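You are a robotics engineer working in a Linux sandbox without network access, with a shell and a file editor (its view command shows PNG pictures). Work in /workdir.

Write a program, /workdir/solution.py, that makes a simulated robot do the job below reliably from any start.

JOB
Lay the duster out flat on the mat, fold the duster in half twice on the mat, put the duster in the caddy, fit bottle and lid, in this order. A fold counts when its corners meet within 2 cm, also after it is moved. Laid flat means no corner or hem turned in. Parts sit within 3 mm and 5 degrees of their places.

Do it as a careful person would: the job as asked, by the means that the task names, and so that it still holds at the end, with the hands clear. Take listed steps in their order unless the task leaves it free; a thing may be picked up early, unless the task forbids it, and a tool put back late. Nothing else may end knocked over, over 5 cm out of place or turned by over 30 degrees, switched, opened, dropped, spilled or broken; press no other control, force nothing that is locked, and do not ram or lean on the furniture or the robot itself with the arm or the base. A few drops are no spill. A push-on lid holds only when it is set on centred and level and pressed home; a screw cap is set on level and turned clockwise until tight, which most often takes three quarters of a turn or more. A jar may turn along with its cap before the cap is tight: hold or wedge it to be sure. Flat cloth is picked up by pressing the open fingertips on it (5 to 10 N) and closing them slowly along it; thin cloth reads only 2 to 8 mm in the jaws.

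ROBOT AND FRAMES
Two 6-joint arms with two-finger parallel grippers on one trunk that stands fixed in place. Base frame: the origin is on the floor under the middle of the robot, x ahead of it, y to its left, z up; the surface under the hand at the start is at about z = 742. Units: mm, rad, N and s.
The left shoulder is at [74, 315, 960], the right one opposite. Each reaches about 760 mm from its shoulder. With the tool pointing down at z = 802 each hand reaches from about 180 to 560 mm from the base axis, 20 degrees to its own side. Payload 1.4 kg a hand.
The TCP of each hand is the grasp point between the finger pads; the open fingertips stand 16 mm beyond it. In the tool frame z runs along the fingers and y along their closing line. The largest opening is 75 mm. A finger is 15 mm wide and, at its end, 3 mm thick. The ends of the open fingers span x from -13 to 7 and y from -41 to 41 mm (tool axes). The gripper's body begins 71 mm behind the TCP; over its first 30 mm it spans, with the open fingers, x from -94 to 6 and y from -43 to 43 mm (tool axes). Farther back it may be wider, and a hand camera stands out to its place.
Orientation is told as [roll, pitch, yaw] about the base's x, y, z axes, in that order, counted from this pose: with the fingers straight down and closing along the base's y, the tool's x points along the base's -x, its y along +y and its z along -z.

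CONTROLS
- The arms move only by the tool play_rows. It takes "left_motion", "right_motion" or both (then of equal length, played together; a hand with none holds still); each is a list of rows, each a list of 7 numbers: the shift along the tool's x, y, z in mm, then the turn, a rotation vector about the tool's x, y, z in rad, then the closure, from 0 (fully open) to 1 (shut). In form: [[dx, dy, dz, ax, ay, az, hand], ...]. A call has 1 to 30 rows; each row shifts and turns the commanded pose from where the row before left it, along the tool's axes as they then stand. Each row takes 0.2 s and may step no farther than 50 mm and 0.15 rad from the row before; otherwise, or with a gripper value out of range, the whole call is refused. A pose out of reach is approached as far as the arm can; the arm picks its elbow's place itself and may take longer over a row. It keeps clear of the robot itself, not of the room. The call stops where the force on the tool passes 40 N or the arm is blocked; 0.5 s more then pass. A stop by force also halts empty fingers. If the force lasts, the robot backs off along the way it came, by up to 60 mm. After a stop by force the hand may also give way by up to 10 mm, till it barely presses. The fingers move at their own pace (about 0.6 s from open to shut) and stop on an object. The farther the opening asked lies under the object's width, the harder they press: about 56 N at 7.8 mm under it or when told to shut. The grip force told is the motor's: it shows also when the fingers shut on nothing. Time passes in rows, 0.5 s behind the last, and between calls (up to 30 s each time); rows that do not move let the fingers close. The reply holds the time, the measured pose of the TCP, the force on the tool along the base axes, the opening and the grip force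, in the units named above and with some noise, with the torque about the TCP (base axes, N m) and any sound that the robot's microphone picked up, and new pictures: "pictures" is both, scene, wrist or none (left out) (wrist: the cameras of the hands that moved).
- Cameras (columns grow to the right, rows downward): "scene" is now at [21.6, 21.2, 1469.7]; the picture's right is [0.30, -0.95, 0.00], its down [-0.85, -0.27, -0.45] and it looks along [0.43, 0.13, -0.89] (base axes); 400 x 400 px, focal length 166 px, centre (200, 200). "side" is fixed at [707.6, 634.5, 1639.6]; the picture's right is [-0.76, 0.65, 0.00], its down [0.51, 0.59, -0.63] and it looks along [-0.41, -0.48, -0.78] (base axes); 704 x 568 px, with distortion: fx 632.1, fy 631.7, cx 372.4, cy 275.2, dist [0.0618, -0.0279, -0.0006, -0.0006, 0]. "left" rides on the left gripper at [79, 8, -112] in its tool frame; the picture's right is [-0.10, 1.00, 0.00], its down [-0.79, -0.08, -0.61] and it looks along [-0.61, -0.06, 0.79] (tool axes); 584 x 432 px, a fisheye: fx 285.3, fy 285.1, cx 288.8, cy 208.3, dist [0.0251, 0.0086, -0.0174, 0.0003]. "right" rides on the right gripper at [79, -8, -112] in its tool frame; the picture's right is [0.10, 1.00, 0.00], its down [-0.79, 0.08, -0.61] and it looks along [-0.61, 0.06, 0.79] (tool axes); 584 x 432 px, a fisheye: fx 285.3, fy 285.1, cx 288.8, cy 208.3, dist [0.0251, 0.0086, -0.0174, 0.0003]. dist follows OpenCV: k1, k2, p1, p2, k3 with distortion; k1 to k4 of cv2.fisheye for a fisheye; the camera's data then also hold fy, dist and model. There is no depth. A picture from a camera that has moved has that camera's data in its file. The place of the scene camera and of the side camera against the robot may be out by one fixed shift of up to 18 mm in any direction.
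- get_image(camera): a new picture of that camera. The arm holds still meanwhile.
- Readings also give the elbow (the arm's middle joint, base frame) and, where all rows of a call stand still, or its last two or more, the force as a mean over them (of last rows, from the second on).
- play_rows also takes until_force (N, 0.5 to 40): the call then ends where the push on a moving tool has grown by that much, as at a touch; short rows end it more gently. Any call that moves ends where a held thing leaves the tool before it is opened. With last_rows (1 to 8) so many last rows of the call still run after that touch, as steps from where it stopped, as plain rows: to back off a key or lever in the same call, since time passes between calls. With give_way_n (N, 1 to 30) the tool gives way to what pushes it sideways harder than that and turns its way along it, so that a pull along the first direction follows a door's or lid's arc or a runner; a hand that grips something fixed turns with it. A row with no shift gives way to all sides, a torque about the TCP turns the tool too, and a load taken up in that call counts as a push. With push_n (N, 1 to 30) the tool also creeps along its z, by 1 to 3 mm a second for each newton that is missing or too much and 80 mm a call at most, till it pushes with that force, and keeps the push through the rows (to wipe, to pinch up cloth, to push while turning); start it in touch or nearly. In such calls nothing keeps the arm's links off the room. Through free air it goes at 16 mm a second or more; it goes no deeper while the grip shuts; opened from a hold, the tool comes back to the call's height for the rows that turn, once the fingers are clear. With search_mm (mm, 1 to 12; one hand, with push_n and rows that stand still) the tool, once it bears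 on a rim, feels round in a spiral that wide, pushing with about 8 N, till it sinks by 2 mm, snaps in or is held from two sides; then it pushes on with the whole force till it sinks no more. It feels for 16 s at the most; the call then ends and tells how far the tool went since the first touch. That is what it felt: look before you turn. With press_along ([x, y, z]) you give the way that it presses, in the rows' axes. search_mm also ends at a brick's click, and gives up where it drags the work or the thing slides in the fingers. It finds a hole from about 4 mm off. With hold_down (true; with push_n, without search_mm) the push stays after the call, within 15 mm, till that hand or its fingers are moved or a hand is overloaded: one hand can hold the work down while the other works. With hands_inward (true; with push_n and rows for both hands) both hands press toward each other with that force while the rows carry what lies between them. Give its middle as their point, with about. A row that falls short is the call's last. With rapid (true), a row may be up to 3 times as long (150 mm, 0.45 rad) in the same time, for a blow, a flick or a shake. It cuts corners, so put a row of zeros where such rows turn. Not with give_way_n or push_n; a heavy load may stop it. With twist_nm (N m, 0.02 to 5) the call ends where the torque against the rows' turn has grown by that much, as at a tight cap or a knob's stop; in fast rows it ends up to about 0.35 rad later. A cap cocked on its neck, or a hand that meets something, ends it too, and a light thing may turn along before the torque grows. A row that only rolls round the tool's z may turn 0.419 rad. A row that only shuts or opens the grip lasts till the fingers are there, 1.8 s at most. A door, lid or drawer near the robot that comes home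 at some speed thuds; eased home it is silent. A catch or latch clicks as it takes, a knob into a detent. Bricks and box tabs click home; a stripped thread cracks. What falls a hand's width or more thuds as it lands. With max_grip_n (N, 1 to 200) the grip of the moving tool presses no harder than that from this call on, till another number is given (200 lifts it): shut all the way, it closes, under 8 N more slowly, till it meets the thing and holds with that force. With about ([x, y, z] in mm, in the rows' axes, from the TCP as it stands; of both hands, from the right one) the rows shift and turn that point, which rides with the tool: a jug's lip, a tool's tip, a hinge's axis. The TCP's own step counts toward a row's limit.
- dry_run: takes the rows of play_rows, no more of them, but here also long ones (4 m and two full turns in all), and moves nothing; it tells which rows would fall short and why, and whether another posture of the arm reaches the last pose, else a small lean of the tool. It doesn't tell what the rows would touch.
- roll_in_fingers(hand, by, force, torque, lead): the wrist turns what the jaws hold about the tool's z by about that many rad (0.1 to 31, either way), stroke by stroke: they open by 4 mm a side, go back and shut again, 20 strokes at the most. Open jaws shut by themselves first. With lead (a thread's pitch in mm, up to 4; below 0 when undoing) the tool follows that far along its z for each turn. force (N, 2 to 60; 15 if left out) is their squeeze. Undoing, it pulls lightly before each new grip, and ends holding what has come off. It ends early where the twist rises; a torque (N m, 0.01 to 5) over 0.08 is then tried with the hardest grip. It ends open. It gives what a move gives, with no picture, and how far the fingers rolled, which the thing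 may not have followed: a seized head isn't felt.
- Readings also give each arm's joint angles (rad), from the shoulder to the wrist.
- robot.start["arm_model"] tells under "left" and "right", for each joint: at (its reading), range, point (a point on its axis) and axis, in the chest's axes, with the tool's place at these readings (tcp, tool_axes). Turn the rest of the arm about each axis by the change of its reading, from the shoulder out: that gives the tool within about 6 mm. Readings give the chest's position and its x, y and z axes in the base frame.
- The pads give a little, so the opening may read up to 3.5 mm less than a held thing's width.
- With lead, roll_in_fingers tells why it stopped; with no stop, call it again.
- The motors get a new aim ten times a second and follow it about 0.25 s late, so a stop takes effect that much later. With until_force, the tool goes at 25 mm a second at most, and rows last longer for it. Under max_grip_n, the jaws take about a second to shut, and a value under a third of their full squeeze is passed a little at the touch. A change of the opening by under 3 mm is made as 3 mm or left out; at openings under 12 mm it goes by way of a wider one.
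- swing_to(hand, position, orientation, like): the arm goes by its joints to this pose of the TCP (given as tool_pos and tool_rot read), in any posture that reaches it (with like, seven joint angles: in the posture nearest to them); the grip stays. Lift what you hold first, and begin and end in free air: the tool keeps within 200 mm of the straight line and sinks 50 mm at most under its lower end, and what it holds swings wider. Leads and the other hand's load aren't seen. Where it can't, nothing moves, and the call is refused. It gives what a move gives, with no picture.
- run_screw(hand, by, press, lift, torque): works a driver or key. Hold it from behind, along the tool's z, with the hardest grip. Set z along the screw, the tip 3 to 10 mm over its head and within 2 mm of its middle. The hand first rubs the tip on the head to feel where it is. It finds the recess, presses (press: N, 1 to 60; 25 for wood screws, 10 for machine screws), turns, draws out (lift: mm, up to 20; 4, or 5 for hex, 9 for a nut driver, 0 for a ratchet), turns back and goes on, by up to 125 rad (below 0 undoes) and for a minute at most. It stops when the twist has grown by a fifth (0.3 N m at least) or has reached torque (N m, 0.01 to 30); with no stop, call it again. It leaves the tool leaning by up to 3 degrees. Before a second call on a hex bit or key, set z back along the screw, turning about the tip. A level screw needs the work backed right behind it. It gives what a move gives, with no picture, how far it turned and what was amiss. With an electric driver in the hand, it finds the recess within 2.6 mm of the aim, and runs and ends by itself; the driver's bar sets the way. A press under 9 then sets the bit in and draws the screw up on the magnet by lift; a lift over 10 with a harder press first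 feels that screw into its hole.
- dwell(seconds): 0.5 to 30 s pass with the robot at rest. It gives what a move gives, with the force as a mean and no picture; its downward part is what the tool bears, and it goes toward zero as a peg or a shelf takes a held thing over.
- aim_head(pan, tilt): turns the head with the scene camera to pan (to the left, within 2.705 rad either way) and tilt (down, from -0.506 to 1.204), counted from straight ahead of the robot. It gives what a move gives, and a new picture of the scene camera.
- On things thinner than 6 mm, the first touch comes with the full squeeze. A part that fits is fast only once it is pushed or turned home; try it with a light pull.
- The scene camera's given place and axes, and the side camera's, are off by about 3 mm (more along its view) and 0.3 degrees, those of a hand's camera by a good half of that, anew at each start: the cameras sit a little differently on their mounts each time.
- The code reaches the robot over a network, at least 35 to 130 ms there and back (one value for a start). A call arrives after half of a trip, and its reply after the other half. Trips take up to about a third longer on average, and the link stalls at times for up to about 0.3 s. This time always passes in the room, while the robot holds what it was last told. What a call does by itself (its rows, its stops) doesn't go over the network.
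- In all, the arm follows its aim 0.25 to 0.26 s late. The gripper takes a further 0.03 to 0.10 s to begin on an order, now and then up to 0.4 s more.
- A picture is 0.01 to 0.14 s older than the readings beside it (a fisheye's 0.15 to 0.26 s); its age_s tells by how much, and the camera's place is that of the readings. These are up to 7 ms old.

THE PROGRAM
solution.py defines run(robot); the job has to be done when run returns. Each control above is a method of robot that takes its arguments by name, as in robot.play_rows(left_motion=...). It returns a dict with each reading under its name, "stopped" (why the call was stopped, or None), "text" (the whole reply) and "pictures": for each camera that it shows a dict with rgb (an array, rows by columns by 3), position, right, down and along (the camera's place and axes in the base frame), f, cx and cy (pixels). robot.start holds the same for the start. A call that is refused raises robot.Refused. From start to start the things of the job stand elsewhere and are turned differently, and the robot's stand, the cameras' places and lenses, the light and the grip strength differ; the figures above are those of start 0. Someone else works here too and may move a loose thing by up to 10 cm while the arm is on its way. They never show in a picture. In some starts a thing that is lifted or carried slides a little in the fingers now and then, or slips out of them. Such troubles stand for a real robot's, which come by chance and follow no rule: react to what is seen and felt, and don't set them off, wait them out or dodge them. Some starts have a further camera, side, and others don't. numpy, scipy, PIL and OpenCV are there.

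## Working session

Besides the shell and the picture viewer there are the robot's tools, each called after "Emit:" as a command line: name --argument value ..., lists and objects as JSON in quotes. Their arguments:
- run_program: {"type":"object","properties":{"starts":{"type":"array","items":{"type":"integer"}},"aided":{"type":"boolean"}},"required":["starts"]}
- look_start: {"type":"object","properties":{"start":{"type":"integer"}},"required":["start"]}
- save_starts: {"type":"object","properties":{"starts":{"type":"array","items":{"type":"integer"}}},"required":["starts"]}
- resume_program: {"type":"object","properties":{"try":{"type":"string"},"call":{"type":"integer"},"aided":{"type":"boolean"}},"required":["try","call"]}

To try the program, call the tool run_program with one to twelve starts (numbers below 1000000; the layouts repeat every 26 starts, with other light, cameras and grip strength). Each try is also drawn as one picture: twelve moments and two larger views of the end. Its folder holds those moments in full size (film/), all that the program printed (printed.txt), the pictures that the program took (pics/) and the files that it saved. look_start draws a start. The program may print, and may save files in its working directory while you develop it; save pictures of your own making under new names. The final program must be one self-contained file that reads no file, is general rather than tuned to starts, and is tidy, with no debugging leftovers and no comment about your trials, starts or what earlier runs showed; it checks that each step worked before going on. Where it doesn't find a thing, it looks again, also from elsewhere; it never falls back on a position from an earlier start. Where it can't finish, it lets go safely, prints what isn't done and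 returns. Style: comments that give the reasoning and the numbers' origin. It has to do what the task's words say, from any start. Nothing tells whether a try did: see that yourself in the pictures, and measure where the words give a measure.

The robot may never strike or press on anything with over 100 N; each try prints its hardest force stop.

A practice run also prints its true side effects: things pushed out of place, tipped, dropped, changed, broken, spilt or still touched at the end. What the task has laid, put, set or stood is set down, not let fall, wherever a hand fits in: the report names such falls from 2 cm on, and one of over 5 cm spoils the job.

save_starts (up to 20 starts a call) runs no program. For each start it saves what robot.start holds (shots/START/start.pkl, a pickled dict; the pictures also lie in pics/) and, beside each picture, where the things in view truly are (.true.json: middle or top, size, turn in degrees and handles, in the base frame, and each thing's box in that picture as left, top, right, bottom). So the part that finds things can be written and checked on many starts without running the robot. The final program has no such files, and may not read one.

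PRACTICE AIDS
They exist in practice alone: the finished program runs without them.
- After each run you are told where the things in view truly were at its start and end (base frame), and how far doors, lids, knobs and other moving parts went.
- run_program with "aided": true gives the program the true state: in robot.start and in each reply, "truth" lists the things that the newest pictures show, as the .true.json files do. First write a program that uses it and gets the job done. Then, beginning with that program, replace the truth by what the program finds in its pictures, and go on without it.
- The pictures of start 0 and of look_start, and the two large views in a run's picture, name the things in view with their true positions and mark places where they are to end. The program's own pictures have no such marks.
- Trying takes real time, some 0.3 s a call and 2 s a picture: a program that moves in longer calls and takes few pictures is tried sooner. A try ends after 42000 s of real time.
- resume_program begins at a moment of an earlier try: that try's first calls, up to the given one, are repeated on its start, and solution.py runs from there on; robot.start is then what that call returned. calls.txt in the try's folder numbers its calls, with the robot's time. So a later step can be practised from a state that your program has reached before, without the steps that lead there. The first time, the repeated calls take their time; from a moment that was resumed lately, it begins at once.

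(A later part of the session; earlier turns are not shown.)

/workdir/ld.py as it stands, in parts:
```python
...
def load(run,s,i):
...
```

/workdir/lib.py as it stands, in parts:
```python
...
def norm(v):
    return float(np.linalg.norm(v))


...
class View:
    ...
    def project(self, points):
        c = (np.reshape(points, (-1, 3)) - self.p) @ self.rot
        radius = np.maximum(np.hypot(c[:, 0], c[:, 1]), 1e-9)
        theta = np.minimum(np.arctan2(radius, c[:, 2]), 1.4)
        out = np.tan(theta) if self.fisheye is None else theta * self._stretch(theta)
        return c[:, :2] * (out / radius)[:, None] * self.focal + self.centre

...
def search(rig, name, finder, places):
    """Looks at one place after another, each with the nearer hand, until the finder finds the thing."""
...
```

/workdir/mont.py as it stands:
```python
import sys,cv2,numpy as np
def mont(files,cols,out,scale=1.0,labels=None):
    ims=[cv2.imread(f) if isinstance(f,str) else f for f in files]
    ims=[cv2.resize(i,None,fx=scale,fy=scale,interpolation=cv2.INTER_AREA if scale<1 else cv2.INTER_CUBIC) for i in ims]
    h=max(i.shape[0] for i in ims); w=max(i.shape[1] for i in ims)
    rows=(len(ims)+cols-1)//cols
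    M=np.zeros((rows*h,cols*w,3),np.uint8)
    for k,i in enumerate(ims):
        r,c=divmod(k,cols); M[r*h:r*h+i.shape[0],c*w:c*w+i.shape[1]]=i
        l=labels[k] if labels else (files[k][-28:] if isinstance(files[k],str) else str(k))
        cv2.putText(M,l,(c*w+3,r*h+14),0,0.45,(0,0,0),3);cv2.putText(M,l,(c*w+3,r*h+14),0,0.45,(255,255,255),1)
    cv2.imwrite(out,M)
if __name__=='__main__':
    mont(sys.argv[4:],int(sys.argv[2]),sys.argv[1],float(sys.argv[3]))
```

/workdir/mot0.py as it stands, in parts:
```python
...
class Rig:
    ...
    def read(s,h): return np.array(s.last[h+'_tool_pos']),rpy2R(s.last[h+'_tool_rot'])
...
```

View /workdir/v/a.png

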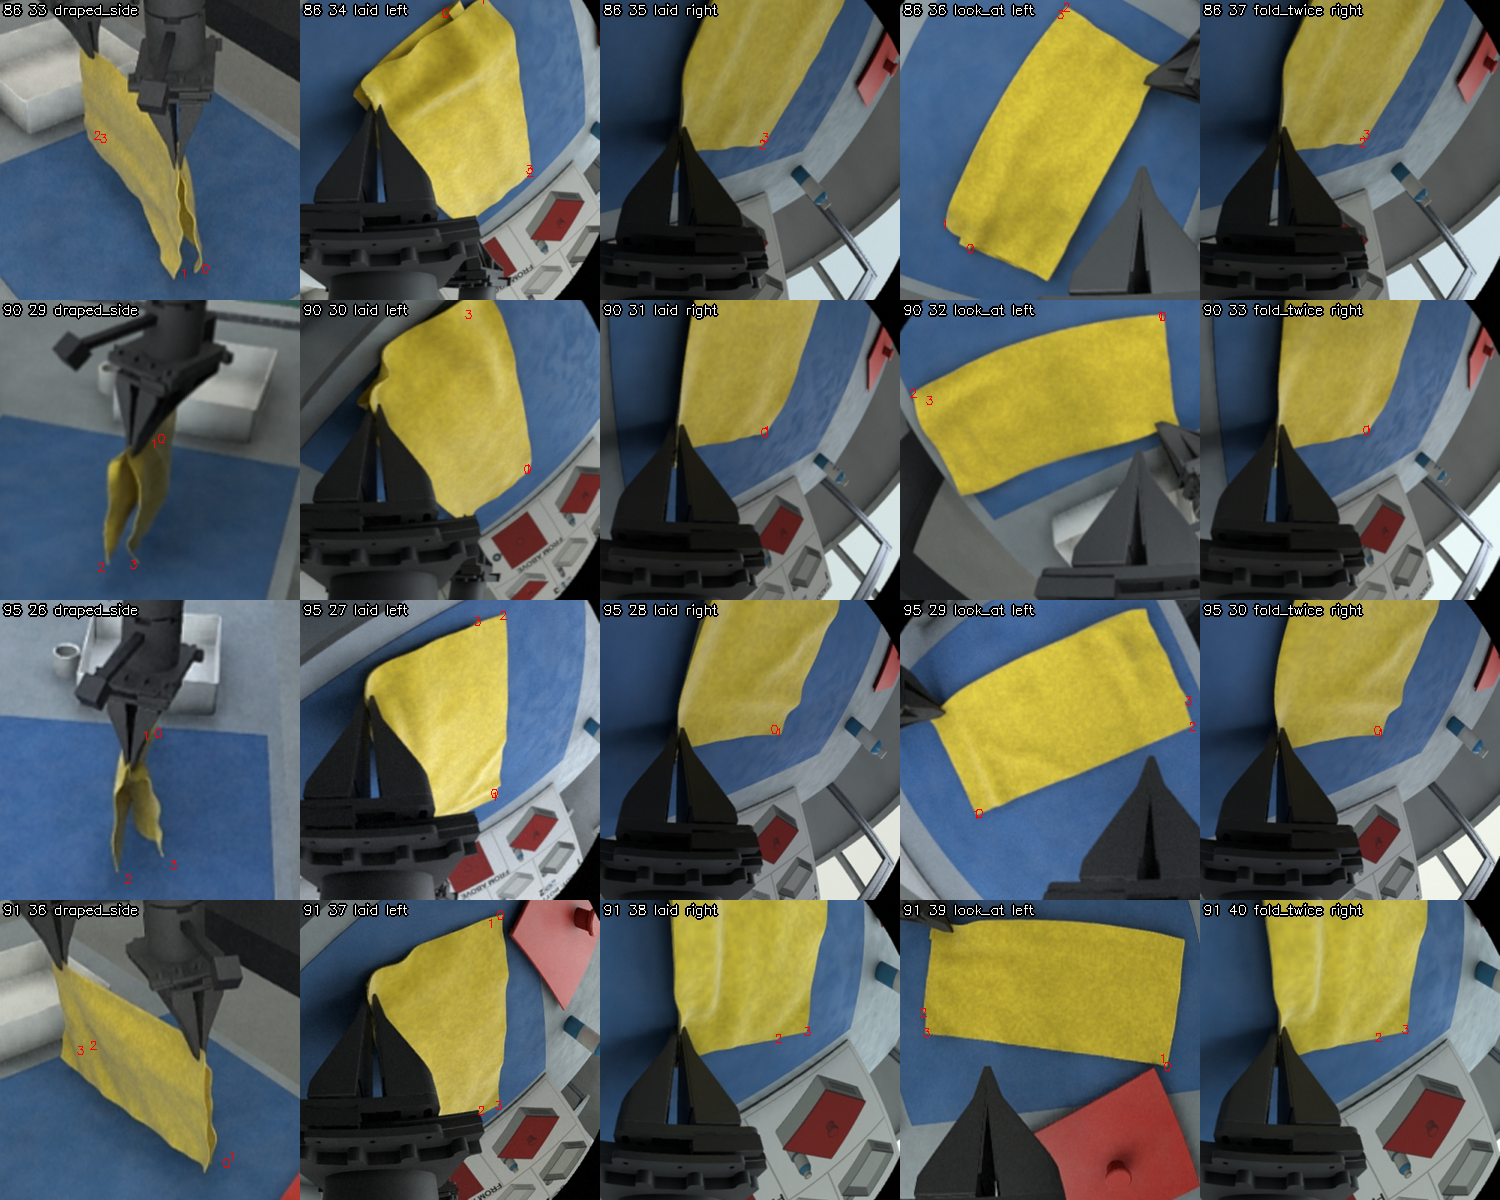

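```bash
cd /workdir; cat > f7.py <<'EOF'
import sys,glob,re,numpy as np
for run in sys.argv[1:]:
  for d in sorted(glob.glob(f'runs/{run}_start*')):
    L=open(d+'/dev.txt').read().split('\n'); last=None;st={};sk='';
    for l in L:
        m=re.search(r'\] view \d+ (\S+).*(\[\[.*\]\])',l)
        if m: last=np.array(eval(m[2]),float); lab=m[1]; st[lab.split('_')[0]]=last
        if 'flat?' in l: fc=last
        m=re.search(r'SKEW shear (\S+) shifts (\S+) (\S+)',l)
        if m: sk='shear %3.0f sk %3.0f %3.0f'%tuple(map(float,m.groups()))
        if '] drape' in l: way=np.array([float(x) for x in re.search(r'way \[(.*?)\]',l)[1].split()])/100; tw=float(re.search(r'twist (\S+)',l)[1]); rn=re.search(r'run (\d+)',l)[1]; wd=float(re.search(r'width (\S+)',l)[1])
        if 'FOLD' in l and float(re.search(r'size \[\s*\S+\s+(\S+?)\s*\]',l)[1])>250 and 'draped' in st:
            ax=np.array([-way[1],way[0]]); o=np.argsort(last[:,:2]@ax); pairs=[o[:2],o[2:]]
            rot=np.array([[np.cos(-tw),-np.sin(-tw)],[np.sin(-tw),np.cos(-tw)]]); w0=rot@way; a0=rot@ax
            top=[p[np.argmin(fc[p,:2]@w0)] for p in pairs]; bot=[p[np.argmax(fc[p,:2]@w0)] for p in pairs]
            H=st['draped']; s=''
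            for t,b in zip(top,bot):
                e=last[t]-last[b]; h=H[t]-H[b]
                s+=' | splay %3d z %2d/%2d -> %3d %3d z %2d/%2d'%(-h[:2]@w0,H[t,2]-742,H[b,2]-742,e[:2]@way,e[:2]@ax,last[t,2]-742,last[b,2]-742)
            print(run,d[-2:],sk,'run',rn,'w %.0f'%wd,s,'L %d/%d'%(np.linalg.norm(last[top[0]]-last[top[1]]),np.linalg.norm(last[bot[0]]-last[bot[1]])))
EOF
python3 f7.py 052 050 047 046 045 044 043 2>&1 | cut -c1-170
```

```text
052 86 shear  -5 sk -21   9 run 240 w 253  | splay  22 z 30/30 -> -39  10 z  3/ 9 | splay   3 z 30/32 ->   0  11 z  3/ 2 L 288/292
052 87 shear   1 sk -11  -0 run 240 w 263  | splay   4 z 39/32 ->  -2  -4 z  2/ 1 | splay  20 z 29/26 ->  -4  -9 z 15/ 1 L 290/295
052 89 shear  -5 sk -21   2 run 240 w 253  | splay  18 z 24/26 -> -10  11 z  2/ 1 | splay   2 z 27/25 ->   9   5 z 10/ 1 L 291/297
052 90 shear  -4 sk -21   4 run 240 w 254  | splay  29 z 43/39 -> -15 -15 z  3/ 2 | splay   6 z 28/31 ->  -1  -2 z  2/ 1 L 292/280
052 91 shear  -2 sk -11  -7 run 160 w 260  | splay  12 z 29/30 ->  -7  -5 z  5/ 1 | splay  21 z 29/26 -> -24 -10 z 13/ 1 L 293/299
052 92 shear   4 sk  -9   4 run 200 w 256  | splay  15 z 32/27 ->  -5  -2 z  1/ 1 | splay   9 z 32/32 ->   0  -4 z  3/ 1 L 296/297
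052 93 shear  -5 sk -21   7 run 240 w 253  | splay  34 z 43/41 ->  -7  11 z  7/ 1 | splay  27 z 35/51 ->   1   3 z  1/ 1 L 285/293
052 94 shear  -3 sk -15  -2 run 200 w 257  | splay  10 z 28/30 ->  -1  -1 z 10/ 1 | splay   1 z 28/31 ->  -1  -1 z  5/ 5 L 292/292
052 95 shear   2 sk -11   4 run 240 w 262  | splay  47 z 37/53 -> -30   1 z  1/ 1 | splay  15 z 23/24 ->   1   0 z  8/ 1 L 291/298
052 96 shear  -4 sk -21   4 run 210 w 252  | splay  65 z 44/29 ->  -4  -7 z  5/ 1 | splay   1 z 29/28 ->  -2  -3 z  1/ 1 L 295/290
052 96 shear -11 sk -21  -4 run 210 w 251  | splay  60 z 36/25 ->   0   1 z  4/ 2 | splay  27 z 33/35 ->  -2  -4 z  1/ 1 L 291/297
052 97 shear   1 sk  -7  -7 run 160 w 257  | splay   0 z 32/27 ->   2   2 z  3/ 1 | splay   3 z 30/28 ->   0   0 z  6/ 2 L 292/294
050 74 shear   5 sk  -2  -2 run 170 w 261  | splay  13 z 26/29 ->  -1 -12 z 12/ 5 | splay   0 z 31/32 -> -12 -17 z  1/ 2 L 292/297
050 75 shear  -1 sk -15   2 run 240 w 257  | splay  20 z 44/31 ->   0 -10 z  3/ 1 | splay   1 z 36/29 ->   0 -16 z  5/ 1 L 288/294
050 77 shear  -4 sk -15  -4 run 200 w 254  | splay  -6 z 63/36 ->   5  -8 z  1/ 2 | splay   6 z 31/28 ->   3  -7 z  5/ 1 L 297/296
050 78 shear   3 sk  -7  -0 run 240 w 260  | splay   5 z 31/31 ->  -3  12 z  4/ 1 | splay   8 z 46/34 ->  14  14 z 10/ 9 L 292/289
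050 78 shear  -3 sk -21   7 run 240 w 252  | splay  43 z 39/37 -> -14  12 z 12/ 1 | splay  13 z 33/32 ->   3   9 z  1/ 2 L 293/297
050 79 shear  -0 sk -17   7 run 240 w 259  | splay  54 z 51/39 ->   1  -8 z  1/ 1 | splay   8 z 29/27 ->  -1  -9 z  8/ 1 L 294/295
050 80 shear  -8 sk -21   9 run 240 w 246  | splay  82 z 57/47 ->   0 -12 z  3/ 1 | splay  14 z 27/27 ->   0  -6 z  4/ 1 L 297/291
050 80 shear  -4 sk -19   2 run 240 w 259  | splay  16 z 36/33 ->  -7   5 z  1/ 1 | splay  10 z 31/26 ->   6  -1 z 15/ 1 L 288/297
050 82 shear  -1 sk -13  -0 run 200 w 261  | splay   7 z 28/29 ->  -2   2 z  1/ 1 | splay   3 z 29/28 ->   0  -2 z  2/ 2 L 292/297
050 84 shear   1 sk  -7  -4 run 240 w 260  | splay  19 z 38/26 ->   5   3 z 17/ 1 | splay   3 z 29/28 ->   2   0 z  3/ 1 L 292/295
050 85 shear  -1 sk -17   4 run 240 w 255  | splay   9 z 44/53 -> -29   3 z  3/ 1 | splay   0 z 29/27 ->   3   4 z  2/ 2 L 296/297
047 62  run 240 w 262  | splay  17 z 43/47 ->   9  12 z  3/ 1 | splay  15 z 31/29 ->   6   8 z  4/ 1 L 292/297
047 63  run 240 w 262  | splay   8 z 27/27 ->  -1   0 z 11/ 4 | splay   8 z 36/27 ->   3 -10 z 19/ 6 L 286/296
047 64  run 240 w 266  | splay   5 z 29/27 ->   0  11 z  1/ 1 | splay  47 z 36/67 ->  -6   9 z  2/ 1 L 292/294
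047 64  run 240 w 266  | splay   1 z 27/28 ->  -2   5 z  3/ 2 | splay  30 z 35/55 -> -14   5 z  1/ 1 L 293/294
047 65  run 190 w 263  | splay   2 z 25/25 ->  -1  -3 z  3/ 1 | splay   3 z 28/28 ->  -1  -6 z  4/ 2 L 293/297
047 66  run 240 w 266  | splay   1 z 30/29 ->  -5   9 z  2/ 1 | splay  47 z 37/33 ->   0   8 z  8/ 1 L 292/293
047 67  run 240 w 264  | splay   5 z 26/25 ->  -2  17 z  3/ 1 | splay  19 z 34/57 ->  14  26 z  1/ 9 L 294/282
047 67  run 240 w 264  | splay   2 z 31/25 ->  -2   5 z  2/ 1 | splay  35 z 34/54 ->  -9   4 z  9/ 3 L 290/291
047 69  run 240 w 252  | splay  16 z 33/27 ->   3  13 z 19/ 1 | splay  35 z 45/34 ->   4   5 z  8/ 2 L 290/297
047 69  run 240 w 264  | splay  24 z 29/23 ->  -5  20 z 19/ 3 | splay  71 z 36/47 -> -33 -22 z  1/ 1 L 269/296
047 70  run 240 w 263  | splay   0 z 25/26 -> -14 -20 z  2/ 4 | splay   4 z 27/24 ->   5  -9 z 15/ 4 L 293/282
047 72  run 240 w 260  | splay  33 z 31/32 ->  -4   9 z 13/ 3 | splay  13 z 31/26 ->   3   5 z  1/ 3 L 286/290
047 73  run 240 w 262  | splay   1 z 25/26 ->  -4   7 z  1/ 1 | splay  44 z 39/41 ->  16   1 z 11/ 1 L 293/295
047 73  run 240 w 265  | splay  19 z 26/29 ->  -3  -1 z  3/ 1 | splay   0 z 27/28 ->   2  -2 z  3/ 1 L 293/294
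046 50  run 240 w 266  | splay   2 z 25/25 ->   0   4 z  5/ 2 | splay   8 z 33/31 ->   0   3 z  5/ 1 L 297/298
```

```bash
cd /workdir; cat > t98.py <<'EOF'
import sys,re,glob
from ld import *
run,pat=sys.argv[1],sys.argv[2]; starts=sys.argv[3].split(','); ims=[];labs=[]
for s in starts:
    for l in open(f'runs/{run}_start{s}/dev.txt'):
        m=re.search(r'CLOSE (\S+) (\d+)',l)
        if m and re.search(pat,m[1]):
            v=load(run,s,int(m[2])); c=v.project(v.C.mean(0))[0]; D=norm(v.C.mean(0)-v.p); H=int(v.focal[0]*45/D); SZ=360; k=SZ/2/H
            im=cv2.resize(cv2.getRectSubPix(v.rgb[:,:,::-1].copy(),(2*H,2*H),tuple(map(float,c))),(SZ,SZ),interpolation=cv2.INTER_CUBIC)
            im=cv2.convertScaleAbs(im,alpha=min(2.5,225/np.percentile(im[...,2],97)))
            for j,p in enumerate((v.project(v.C)-c+H-.5)*k): cv2.circle(im,tuple(int(x) for x in p),2,(0,0,255),-1)
            g=max(norm(a-b) for a in v.C for b in v.C)
            ims.append(im); labs.append('%s %s gap %.0f el %.0f D %.0f'%(s,m[2],g,np.degrees(np.arcsin((v.p[2]-746)/D)),D))
mont(ims,4,'v/a.png',1.0,labs)
EOF
python3 t98.py 052 packet 86,89,90,91,92,93,95,97
```

```text
/workdir/t98.py:13: RuntimeWarning: invalid value encountered in arcsin
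  ims.append(im); labs.append('%s %s gap %.0f el %.0f D %.0f'%(s,m[2],g,np.degrees(np.arcsin((v.p[2]-746)/D)),D))
```

View /workdir/v/a.png

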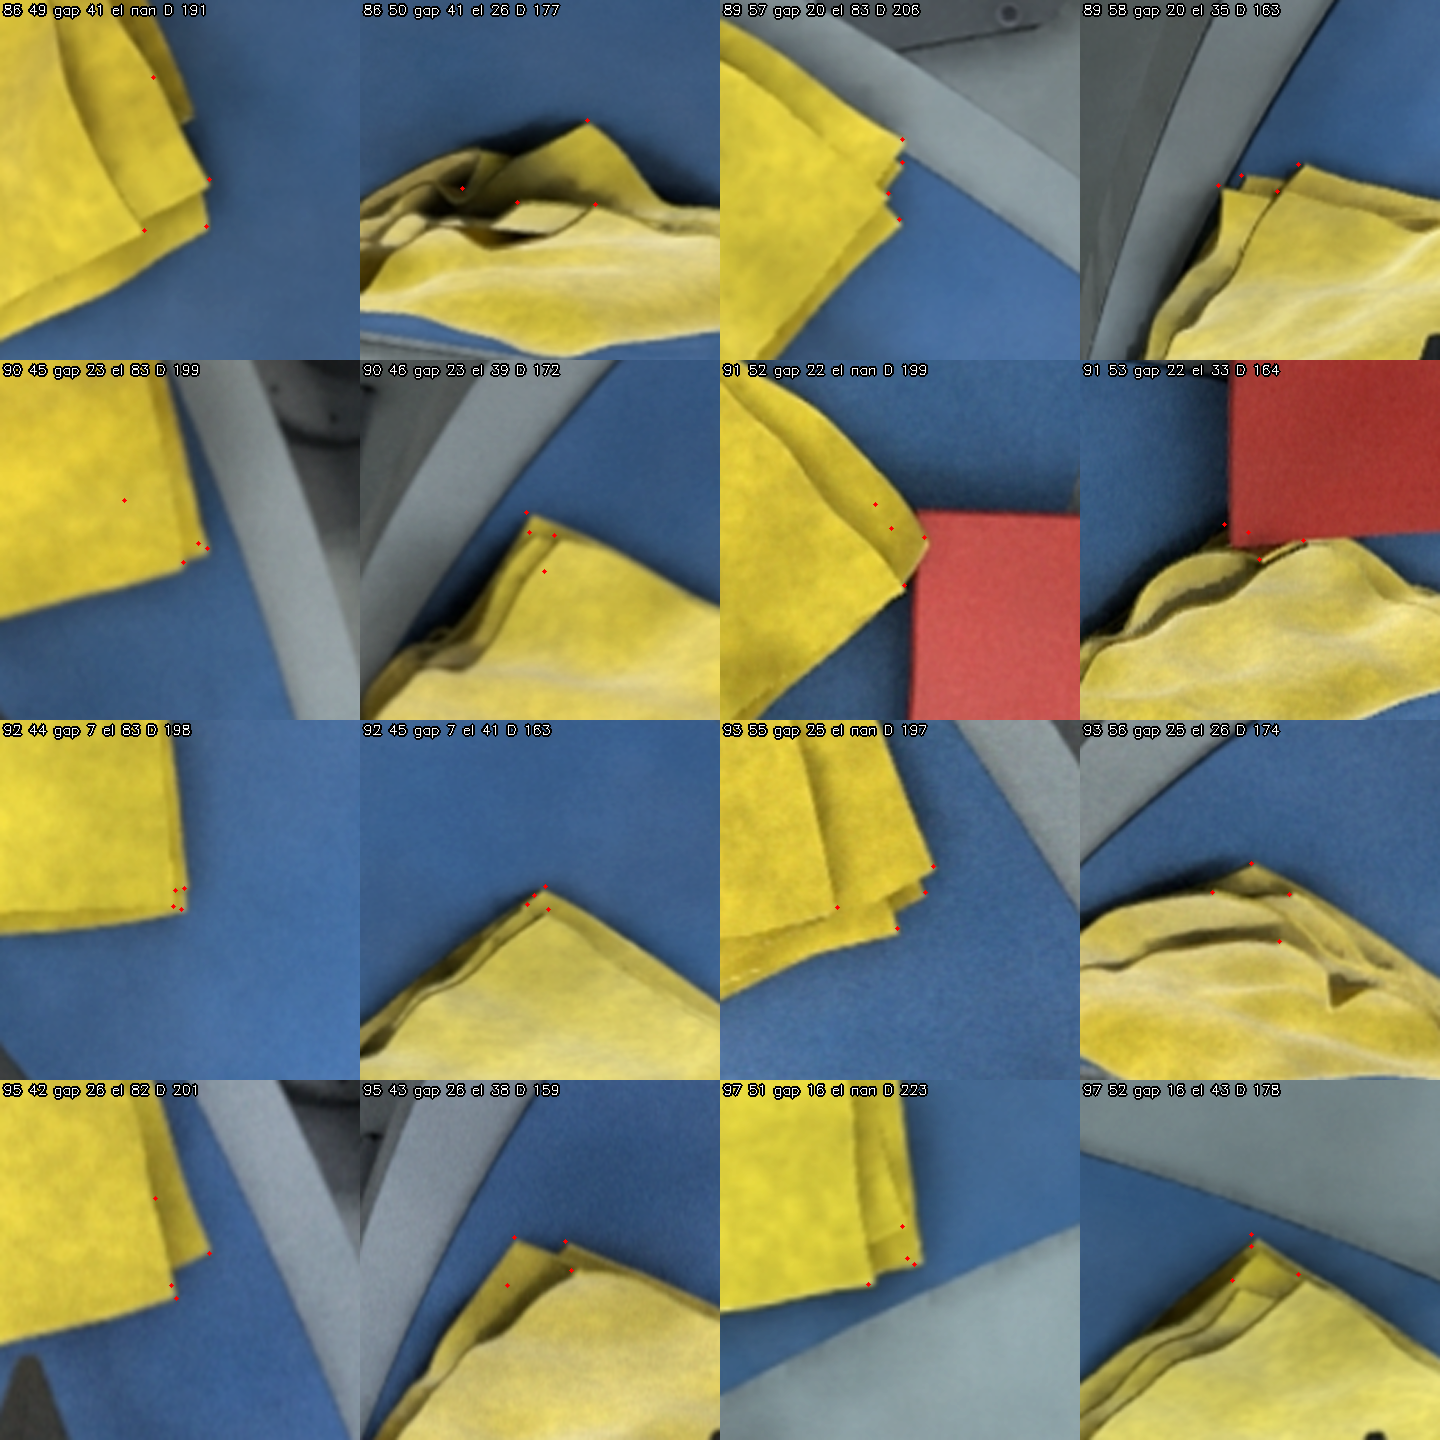

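```bash
cd /workdir; for s in 89 90 91 92 93 95 96 97; do echo == $s; grep -E "\] PK|SMOOTH|VERDICT|in caddy" runs/052_start$s/dev.txt | sed -e 's/(along,left,z)//' -e 's/ open.*top/ top/' | cut -c1-175; done
```

```text
== 89
[276 601s] PK before  [[4, -5, 1], [-8, 11, 1], [-2, 8, 5]] at [-163.   385.1  744.8] max 19.72 top 765.00 tips [305.  -25.6 920.1] w 0.00
[286 615s] PK shut  [[4, -5, 1], [-8, 11, 2], [-2, 8, 5]] at [-163.   385.1  745. ] max 19.75 top 774.00 tips [393.5  43.8 748.2] w 8.80
[291 621s] PK held  [[14, -11, -1], [-4, 8, 2], [11, 2, 5]] at [-167.5  382.5  744.5] max 25.79 top 779.00 tips [384.5  27.6 753.3] w 8.80
[294 629s] PK entry  [[40, -1, 0], [-2, 6, 2], [48, 9, 6]] at [-88.9 159.4 745. ] max 50.25 top 844.00 tips [ 499.7 -135.5  818.6] w 8.60
[297 633s] PK inside  [[50, -22, 2], [5, 4, 0], [70, -18, 6]] at [-76.3  87.7 746. ] max 72.53 top 801.00 tips [ 498.3 -269.7  759.8] w 8.80
[302 642s] PK free  [[53, -27, 2], [6, 3, 0], [74, -23, 5]] at [-78.   85.7 744.8] max 77.65 top 800.00 tips [ 556.6 -215.   949.9] w 0.00
[302 642s] SMOOTH [-80.5 126.2] [-80.5  82.3]
[312 660s] in caddy 37.80
[313 660s] PK after  [[89, 5, -52], [-8, 10, -3], [108, 16, -46]] at [-88.5  53.7 771.8] max 123.86 top 802.00 tips [ 552.2 -240.   976. ] w 0.00
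[313 660s] VERDICT seen False true 123.86 {'smooth': 1}
== 90
[200 416s] PK before  [[-16, -17, 0], [-14, -15, 4], [-18, -10, 5]] at [-157.1  328.   745.2] max 23.43 top 765.00 tips [387.3  32.3 952.8] w 0.00
[209 428s] PK shut  [[-13, -18, -2], [-14, -16, 3], [-16, -11, 6]] at [-156.9  328.7  746.8] max 22.02 top 775.00 tips [357.1  46.  746.5] w 6.30
[214 433s] PK held  [[-11, -19, 0], [-12, -17, 3], [-14, -12, 5]] at [-164.6  314.2  745. ] max 21.40 top 784.00 tips [347.4  26.3 756.3] w 6.30
[216 440s] PK entry  [[0, -28, 0], [-10, -32, 5], [-13, -28, 7]] at [-80.4 108.7 744. ] max 33.90 top 845.00 tips [454.9 -89.9 814.6] w 6.10
[219 445s] PK inside  [[7, -19, 0], [7, -20, 3], [4, -13, 6]] at [-80.2  50.5 747.2] max 21.40 top 787.00 tips [ 455.8 -221.1  757.8] w 6.10
[224 452s] PK free  [[6, -19, 0], [6, -20, 3], [3, -13, 6]] at [-80.2  51.2 747.2] max 21.10 top 776.00 tips [ 494.2 -219.3  966.7] w 0.00
[224 452s] SMOOTH [-87.3  50.8] [-82.3  80.8]
[233 467s] in caddy -21.91
[234 467s] PK after  [[3, -20, 0], [3, -21, 3], [2, -14, 6]] at [-64.1  84.  747.2] max 21.42 top 769.00 tips [ 486.6 -237.3  980.8] w 0.00
[234 467s] VERDICT seen True true 21.42 {'smooth': 0}
== 91
[245 526s] PK before  [[-6, 2, 5], [-17, 10, 10], [-11, -1, 16]] at [-80.5 514.5 750.8] max 21.66 top 762.00 tips [390.4  62.7 940.4] w 0.00
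[255 540s] PK shut  [[-8, 1, 5], [-19, 11, 10], [-14, -1, 17]] at [-79.8 515.  751. ] max 24.19 top 782.00 tips [391.4  71.3 751. ] w 6.90
[260 546s] PK held  [[-4, 3, 2], [-14, 15, 11], [-13, 0, 4]] at [-88.  499.2 747.2] max 23.37 top 784.00 tips [374.5  48.  753.8] w 6.90
[263 555s] PK entry  [[-3, 6, 1], [-17, 13, 2], [-11, 2, 0]] at [-66.  153.3 743.8] max 21.49 top 837.00 tips [ 437.8 -237.2  810.2] w 6.60
[266 560s] PK inside  [[8, -3, 2], [-2, 10, 14], [-2, 0, 3]] at [-55.3  64.6 749.8] max 20.32 top 786.00 tips [ 439.  -367.6  758.6] w 6.60
[271 568s] PK free  [[9, -4, 2], [-3, 3, 12], [-1, -5, 3]] at [-60.5  61.3 749.2] max 17.12 top 780.00 tips [ 482.3 -324.7  960. ] w 0.00
[271 568s] SMOOTH [-64.3  63.5] [-64.3  82.3]
[281 585s] in caddy -17.28
[282 585s] PK after  [[8, -4, 2], [-4, 3, 11], [-2, -5, 3]] at [-61.6  81.  749. ] max 16.55 top 776.00 tips [ 454.  -348.8  956.3] w 0.00
[282 585s] VERDICT seen True true 16.55 {'smooth': 1}
== 92
[209 435s] PK before  [[-5, -1, 1], [0, -2, 4], [-3, 1, 6]] at [-82.4 493.6 745.8] max 7.00 top 758.00 tips [392.   36.6 956.3] w 0.00
[219 449s] PK shut  [[-5, -2, 1], [0, -2, 3], [-3, 1, 5]] at [-82.6 493.6 745.2] max 6.16 top 778.00 tips [352.9  41.4 744.8] w 7.00
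[224 455s] PK held  [[0, -4, 1], [9, -6, 3], [8, -6, 5]] at [-87.4 481.6 745.2] max 11.18 top 789.00 tips [343.9  27.  758.3] w 4.20
[227 464s] PK entry  [[3, -5, 1], [11, -5, 2], [9, -7, 4]] at [-76.7 147.8 744.8] max 12.25 top 853.00 tips [ 391.4 -237.9  817.6] w 4.00
[230 469s] PK inside  [[4, -6, 0], [9, -6, 4], [8, -7, 6]] at [-75.4  62.3 747.5] max 12.21 top 797.00 tips [ 389.4 -371.   759.9] w 4.20
[235 476s] PK free  [[4, -6, 0], [9, -6, 4], [8, -7, 6]] at [-75.4  62.3 747.5] max 12.21 top 768.00 tips [ 476.9 -285.5  956.4] w 0.00
[235 476s] SMOOTH [-75.6  63.3] [-75.6  82.3]
[244 492s] in caddy -15.55
[245 492s] PK after  [[3, -6, 0], [8, -7, 4], [8, -7, 6]] at [-73.6  84.8 747.5] max 12.21 top 760.00 tips [ 437.3 -351.1  980.5] w 0.00
[245 492s] VERDICT seen True true 12.21 {'smooth': 0}
== 93
[253 547s] PK before  [[-5, 9, 5], [6, -5, 8], [6, 20, 11]] at [-134.7  388.7  749. ] max 24.70 top 774.00 tips [419.4  52.9 942.6] w 0.00
[263 560s] PK shut  [[-5, 9, 5], [6, -5, 7], [6, 21, 10]] at [-134.5  388.7  748.5] max 25.67 top 782.00 tips [364.7  42.4 747.7] w 7.50
[268 566s] PK held  [[7, 3, 7], [18, -11, 9], [16, 14, 9]] at [-140.2  377.5  749.2] max 25.32 top 792.00 tips [353.2  30.3 757.4] w 6.60
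[271 574s] PK entry  [[7, 5, 3], [20, -4, 7], [8, 21, 6]] at [-82.5 133.  747. ] max 27.75 top 849.00 tips [ 450.8 -139.4  813.2] w 6.60
[274 578s] PK inside  [[16, 1, 5], [23, -7, 8], [18, 21, 10]] at [-70.2  57.5 750.8] max 29.41 top 798.00 tips [ 452.1 -269.7  762.1] w 6.80
[279 587s] PK free  [[16, 1, 5], [23, -8, 8], [19, 18, 10]] at [-71.2  57.3 750.8] max 28.02 top 782.00 tips [ 491.6 -234.1  970.2] w 0.00
[279 587s] SMOOTH [-73.5  71.1] [-73.5  82.3]
[288 601s] in caddy -20.78
[289 601s] PK after  [[16, 0, 5], [22, -9, 8], [20, 16, 8]] at [-65.2  70.3 750.2] max 26.83 top 781.00 tips [ 469.1 -291.4  972.7] w 0.00
[289 601s] VERDICT seen True true 26.83 {'smooth': 1}
== 95
[181 383s] PK before  [[-5, 11, 0], [17, 9, 0], [-7, 11, 10]] at [-149.   374.   745.5] max 25.79 top 764.00 tips [374.9  31.3 963.6] w 0.00
[191 397s] PK shut  [[-6, 12, 0], [16, 9, 0], [-4, 11, 8]] at [-149.8  372.7  745. ] max 21.84 top 773.00 tips [353.4  36.6 751.9] w 7.50
[196 403s] PK held  [[-5, 11, 0], [15, 9, 0], [-3, 10, 8]] at [-159.3  360.8  745. ] max 19.92 top 777.00 tips [338.   16.6 756.4] w 7.50
[199 411s] PK entry  [[-10, 8, -3], [1, 18, -3], [-11, 6, 3]] at [-90.  124.1 743.2] max 18.28 top 848.00 tips [ 440.2 -137.8  814.5] w 7.00
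[202 415s] PK inside  [[-5, 7, -2], [-2, 21, -2], [-8, 12, 8]] at [-83.4  51.8 748. ] max 21.19 top 787.00 tips [ 440.6 -272.1  757.7] w 7.00
[207 423s] PK free  [[-4, 5, -3], [-2, 19, -3], [-8, 12, 7]] at [-87.4  54.6 748.2] max 19.34 top 775.00 tips [ 494.3 -287.7  959. ] w 0.00
[207 423s] SMOOTH [-94.7  52.4] [-82.3  82.3]
[216 439s] in caddy -18.16
[217 439s] PK after  [[-2, 7, -3], [4, 20, -3], [-4, 14, 6]] at [-61.   85.4 748. ] max 20.62 top 776.00 tips [ 524.6 -299.1  961.7] w 0.00
[217 439s] VERDICT seen True true 20.62 {'smooth': 1}
== 96
[183 385s] PK before  [[-5, -5, 4], [0, -7, 5], [1, -4, 8]] at [-142.3  483.6  747.2] max 8.94 top 759.00 tips [435.5  27.7 898.9] w 0.00
[192 398s] PK shut  [[-5, -5, 3], [-1, -7, 5], [0, -4, 8]] at [-142.3  484.1  747. ] max 9.00 top 771.00 tips [349.   44.2 746. ] w 5.90
[197 404s] PK held  [[-3, -6, 3], [0, -8, 5], [-1, -5, 9]] at [-143.1  483.6  747.2] max 10.49 top 781.00 tips [339.4  27.8 756.6] w 3.80
[200 413s] PK entry  [[2, -5, 3], [6, -6, 5], [7, -6, 8]] at [-85.3 158.2 747. ] max 12.21 top 838.00 tips [ 437.  -234.6  812.3] w 3.60
[203 418s] PK inside  [[14, -17, 2], [16, -20, 4], [25, -22, 7]] at [-69.7  77.2 748.2] max 34.03 top 786.00 tips [ 436.7 -365.6  758.6] w 3.60
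[208 424s] PK free  [[14, -17, 2], [16, -21, 4], [25, -22, 7]] at [-70.   78.2 748.2] max 34.03 top 768.00 tips [ 458.5 -393.7  954.1] w 0.00
[208 424s] SMOOTH [-73.1  78.5] [-73.1  82.3]
[217 438s] in caddy -12.97
[218 438s] PK after  [[12, -16, 2], [14, -20, 4], [22, -22, 7]] at [-71.5  81.  748.2] max 31.89 top 767.00 tips [ 524.9 -337.   944.9] w 0.00
[218 438s] VERDICT seen True true 31.89 {'smooth': 0}
[430 844s] PK before  [[0, -1, 2], [9, -12, 10], [-2, -1, 12]] at [-126.1  501.5  749. ] max 18.22 top 761.00 tips [354.5  45.6 937.6] w 0.00
[439 858s] PK shut  [[0, -1, 1], [8, -14, 10], [-1, -2, 13]] at [-126.6  501.5  749. ] max 18.71 top 775.00 tips [357.   61.6 746. ] w 8.10
[444 864s] PK held  [[10, -6, 0], [18, -20, 8], [12, -10, 13]] at [-137.9  488.8  748.2] max 27.60 top 783.00 tips [345.8  43.5 753.9] w 7.60
[447 873s] PK entry  [[16, -3, 0], [26, -15, 6], [18, -5, 6]] at [-82.4 143.4 746. ] max 30.61 top 843.00 tips [ 438.3 -234.8  812.2] w 7.90
[450 878s] PK inside  [[-29, -36, -27], [-6, -59, -30], [7, -53, -22]] at [-61.7  69.4 760.2] max 66.46 top 788.00 tips [ 437.1 -366.   758.2] w 7.70
[455 886s] PK free  [[-25, -38, -30], [-2, -61, -30], [11, -55, -22]] at [-61.2  67.4 759.5] max 68.01 top 780.00 tips [ 515.6 -305.1  952.8] w 0.00
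[455 886s] SMOOTH [-61.4  89.2] [-61.4  82.3]
== 97
[226 484s] PK before  [[2, 1, 2], [9, 1, 8], [-3, 12, 9]] at [-29.1 544.6 747.8] max 15.84 top 762.00 tips [449.6  42.3 957.4] w 0.00
[236 498s] PK shut  [[1, 1, 2], [9, 1, 8], [-3, 12, 9]] at [-29.1 544.8 747.8] max 15.84 top 771.00 tips [365.3  49.3 746.7] w 9.00
[241 504s] PK held  [[0, 2, 2], [11, 0, 6], [6, 9, 10]] at [-36.5 535.3 747.5] max 14.59 top 779.00 tips [352.3  26.8 754.7] w 8.50
[244 515s] PK entry  [[7, 1, 1], [17, -2, 4], [11, 7, 7]] at [-73.6 168.4 746. ] max 17.58 top 844.00 tips [ 344.6 -290.1  817.3] w 5.10
[247 519s] PK inside  [[14, 0, 0], [21, -1, 5], [17, 10, 7]] at [-83.2  53.  749. ] max 21.61 top 787.00 tips [ 347.  -424.9  760.7] w 5.30
[252 527s] PK free  [[14, 0, 0], [21, -1, 5], [16, 9, 8]] at [-84.5  53.3 749.2] max 21.61 top 768.00 tips [ 414.8 -373.1  947.3] w 0.00
[252 527s] SMOOTH [-86.4  66.1] [-82.3  82.3]
[261 544s] in caddy -17.92
[262 544s] PK after  [[14, -2, 0], [21, -3, 4], [17, 6, 7]] at [-78.3  69.1 748.8] max 21.59 top 767.00 tips [ 375.9 -426.5  965.5] w 0.00
[262 544s] VERDICT seen True true 21.59 {'smooth': 1}
```

```bash
cd /workdir; python3 pv.py 052 8 89,96:0,96:1,97 'near right|side|look_into|look_at right' 'backstop' 8 225
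```

```text
(no output)
```

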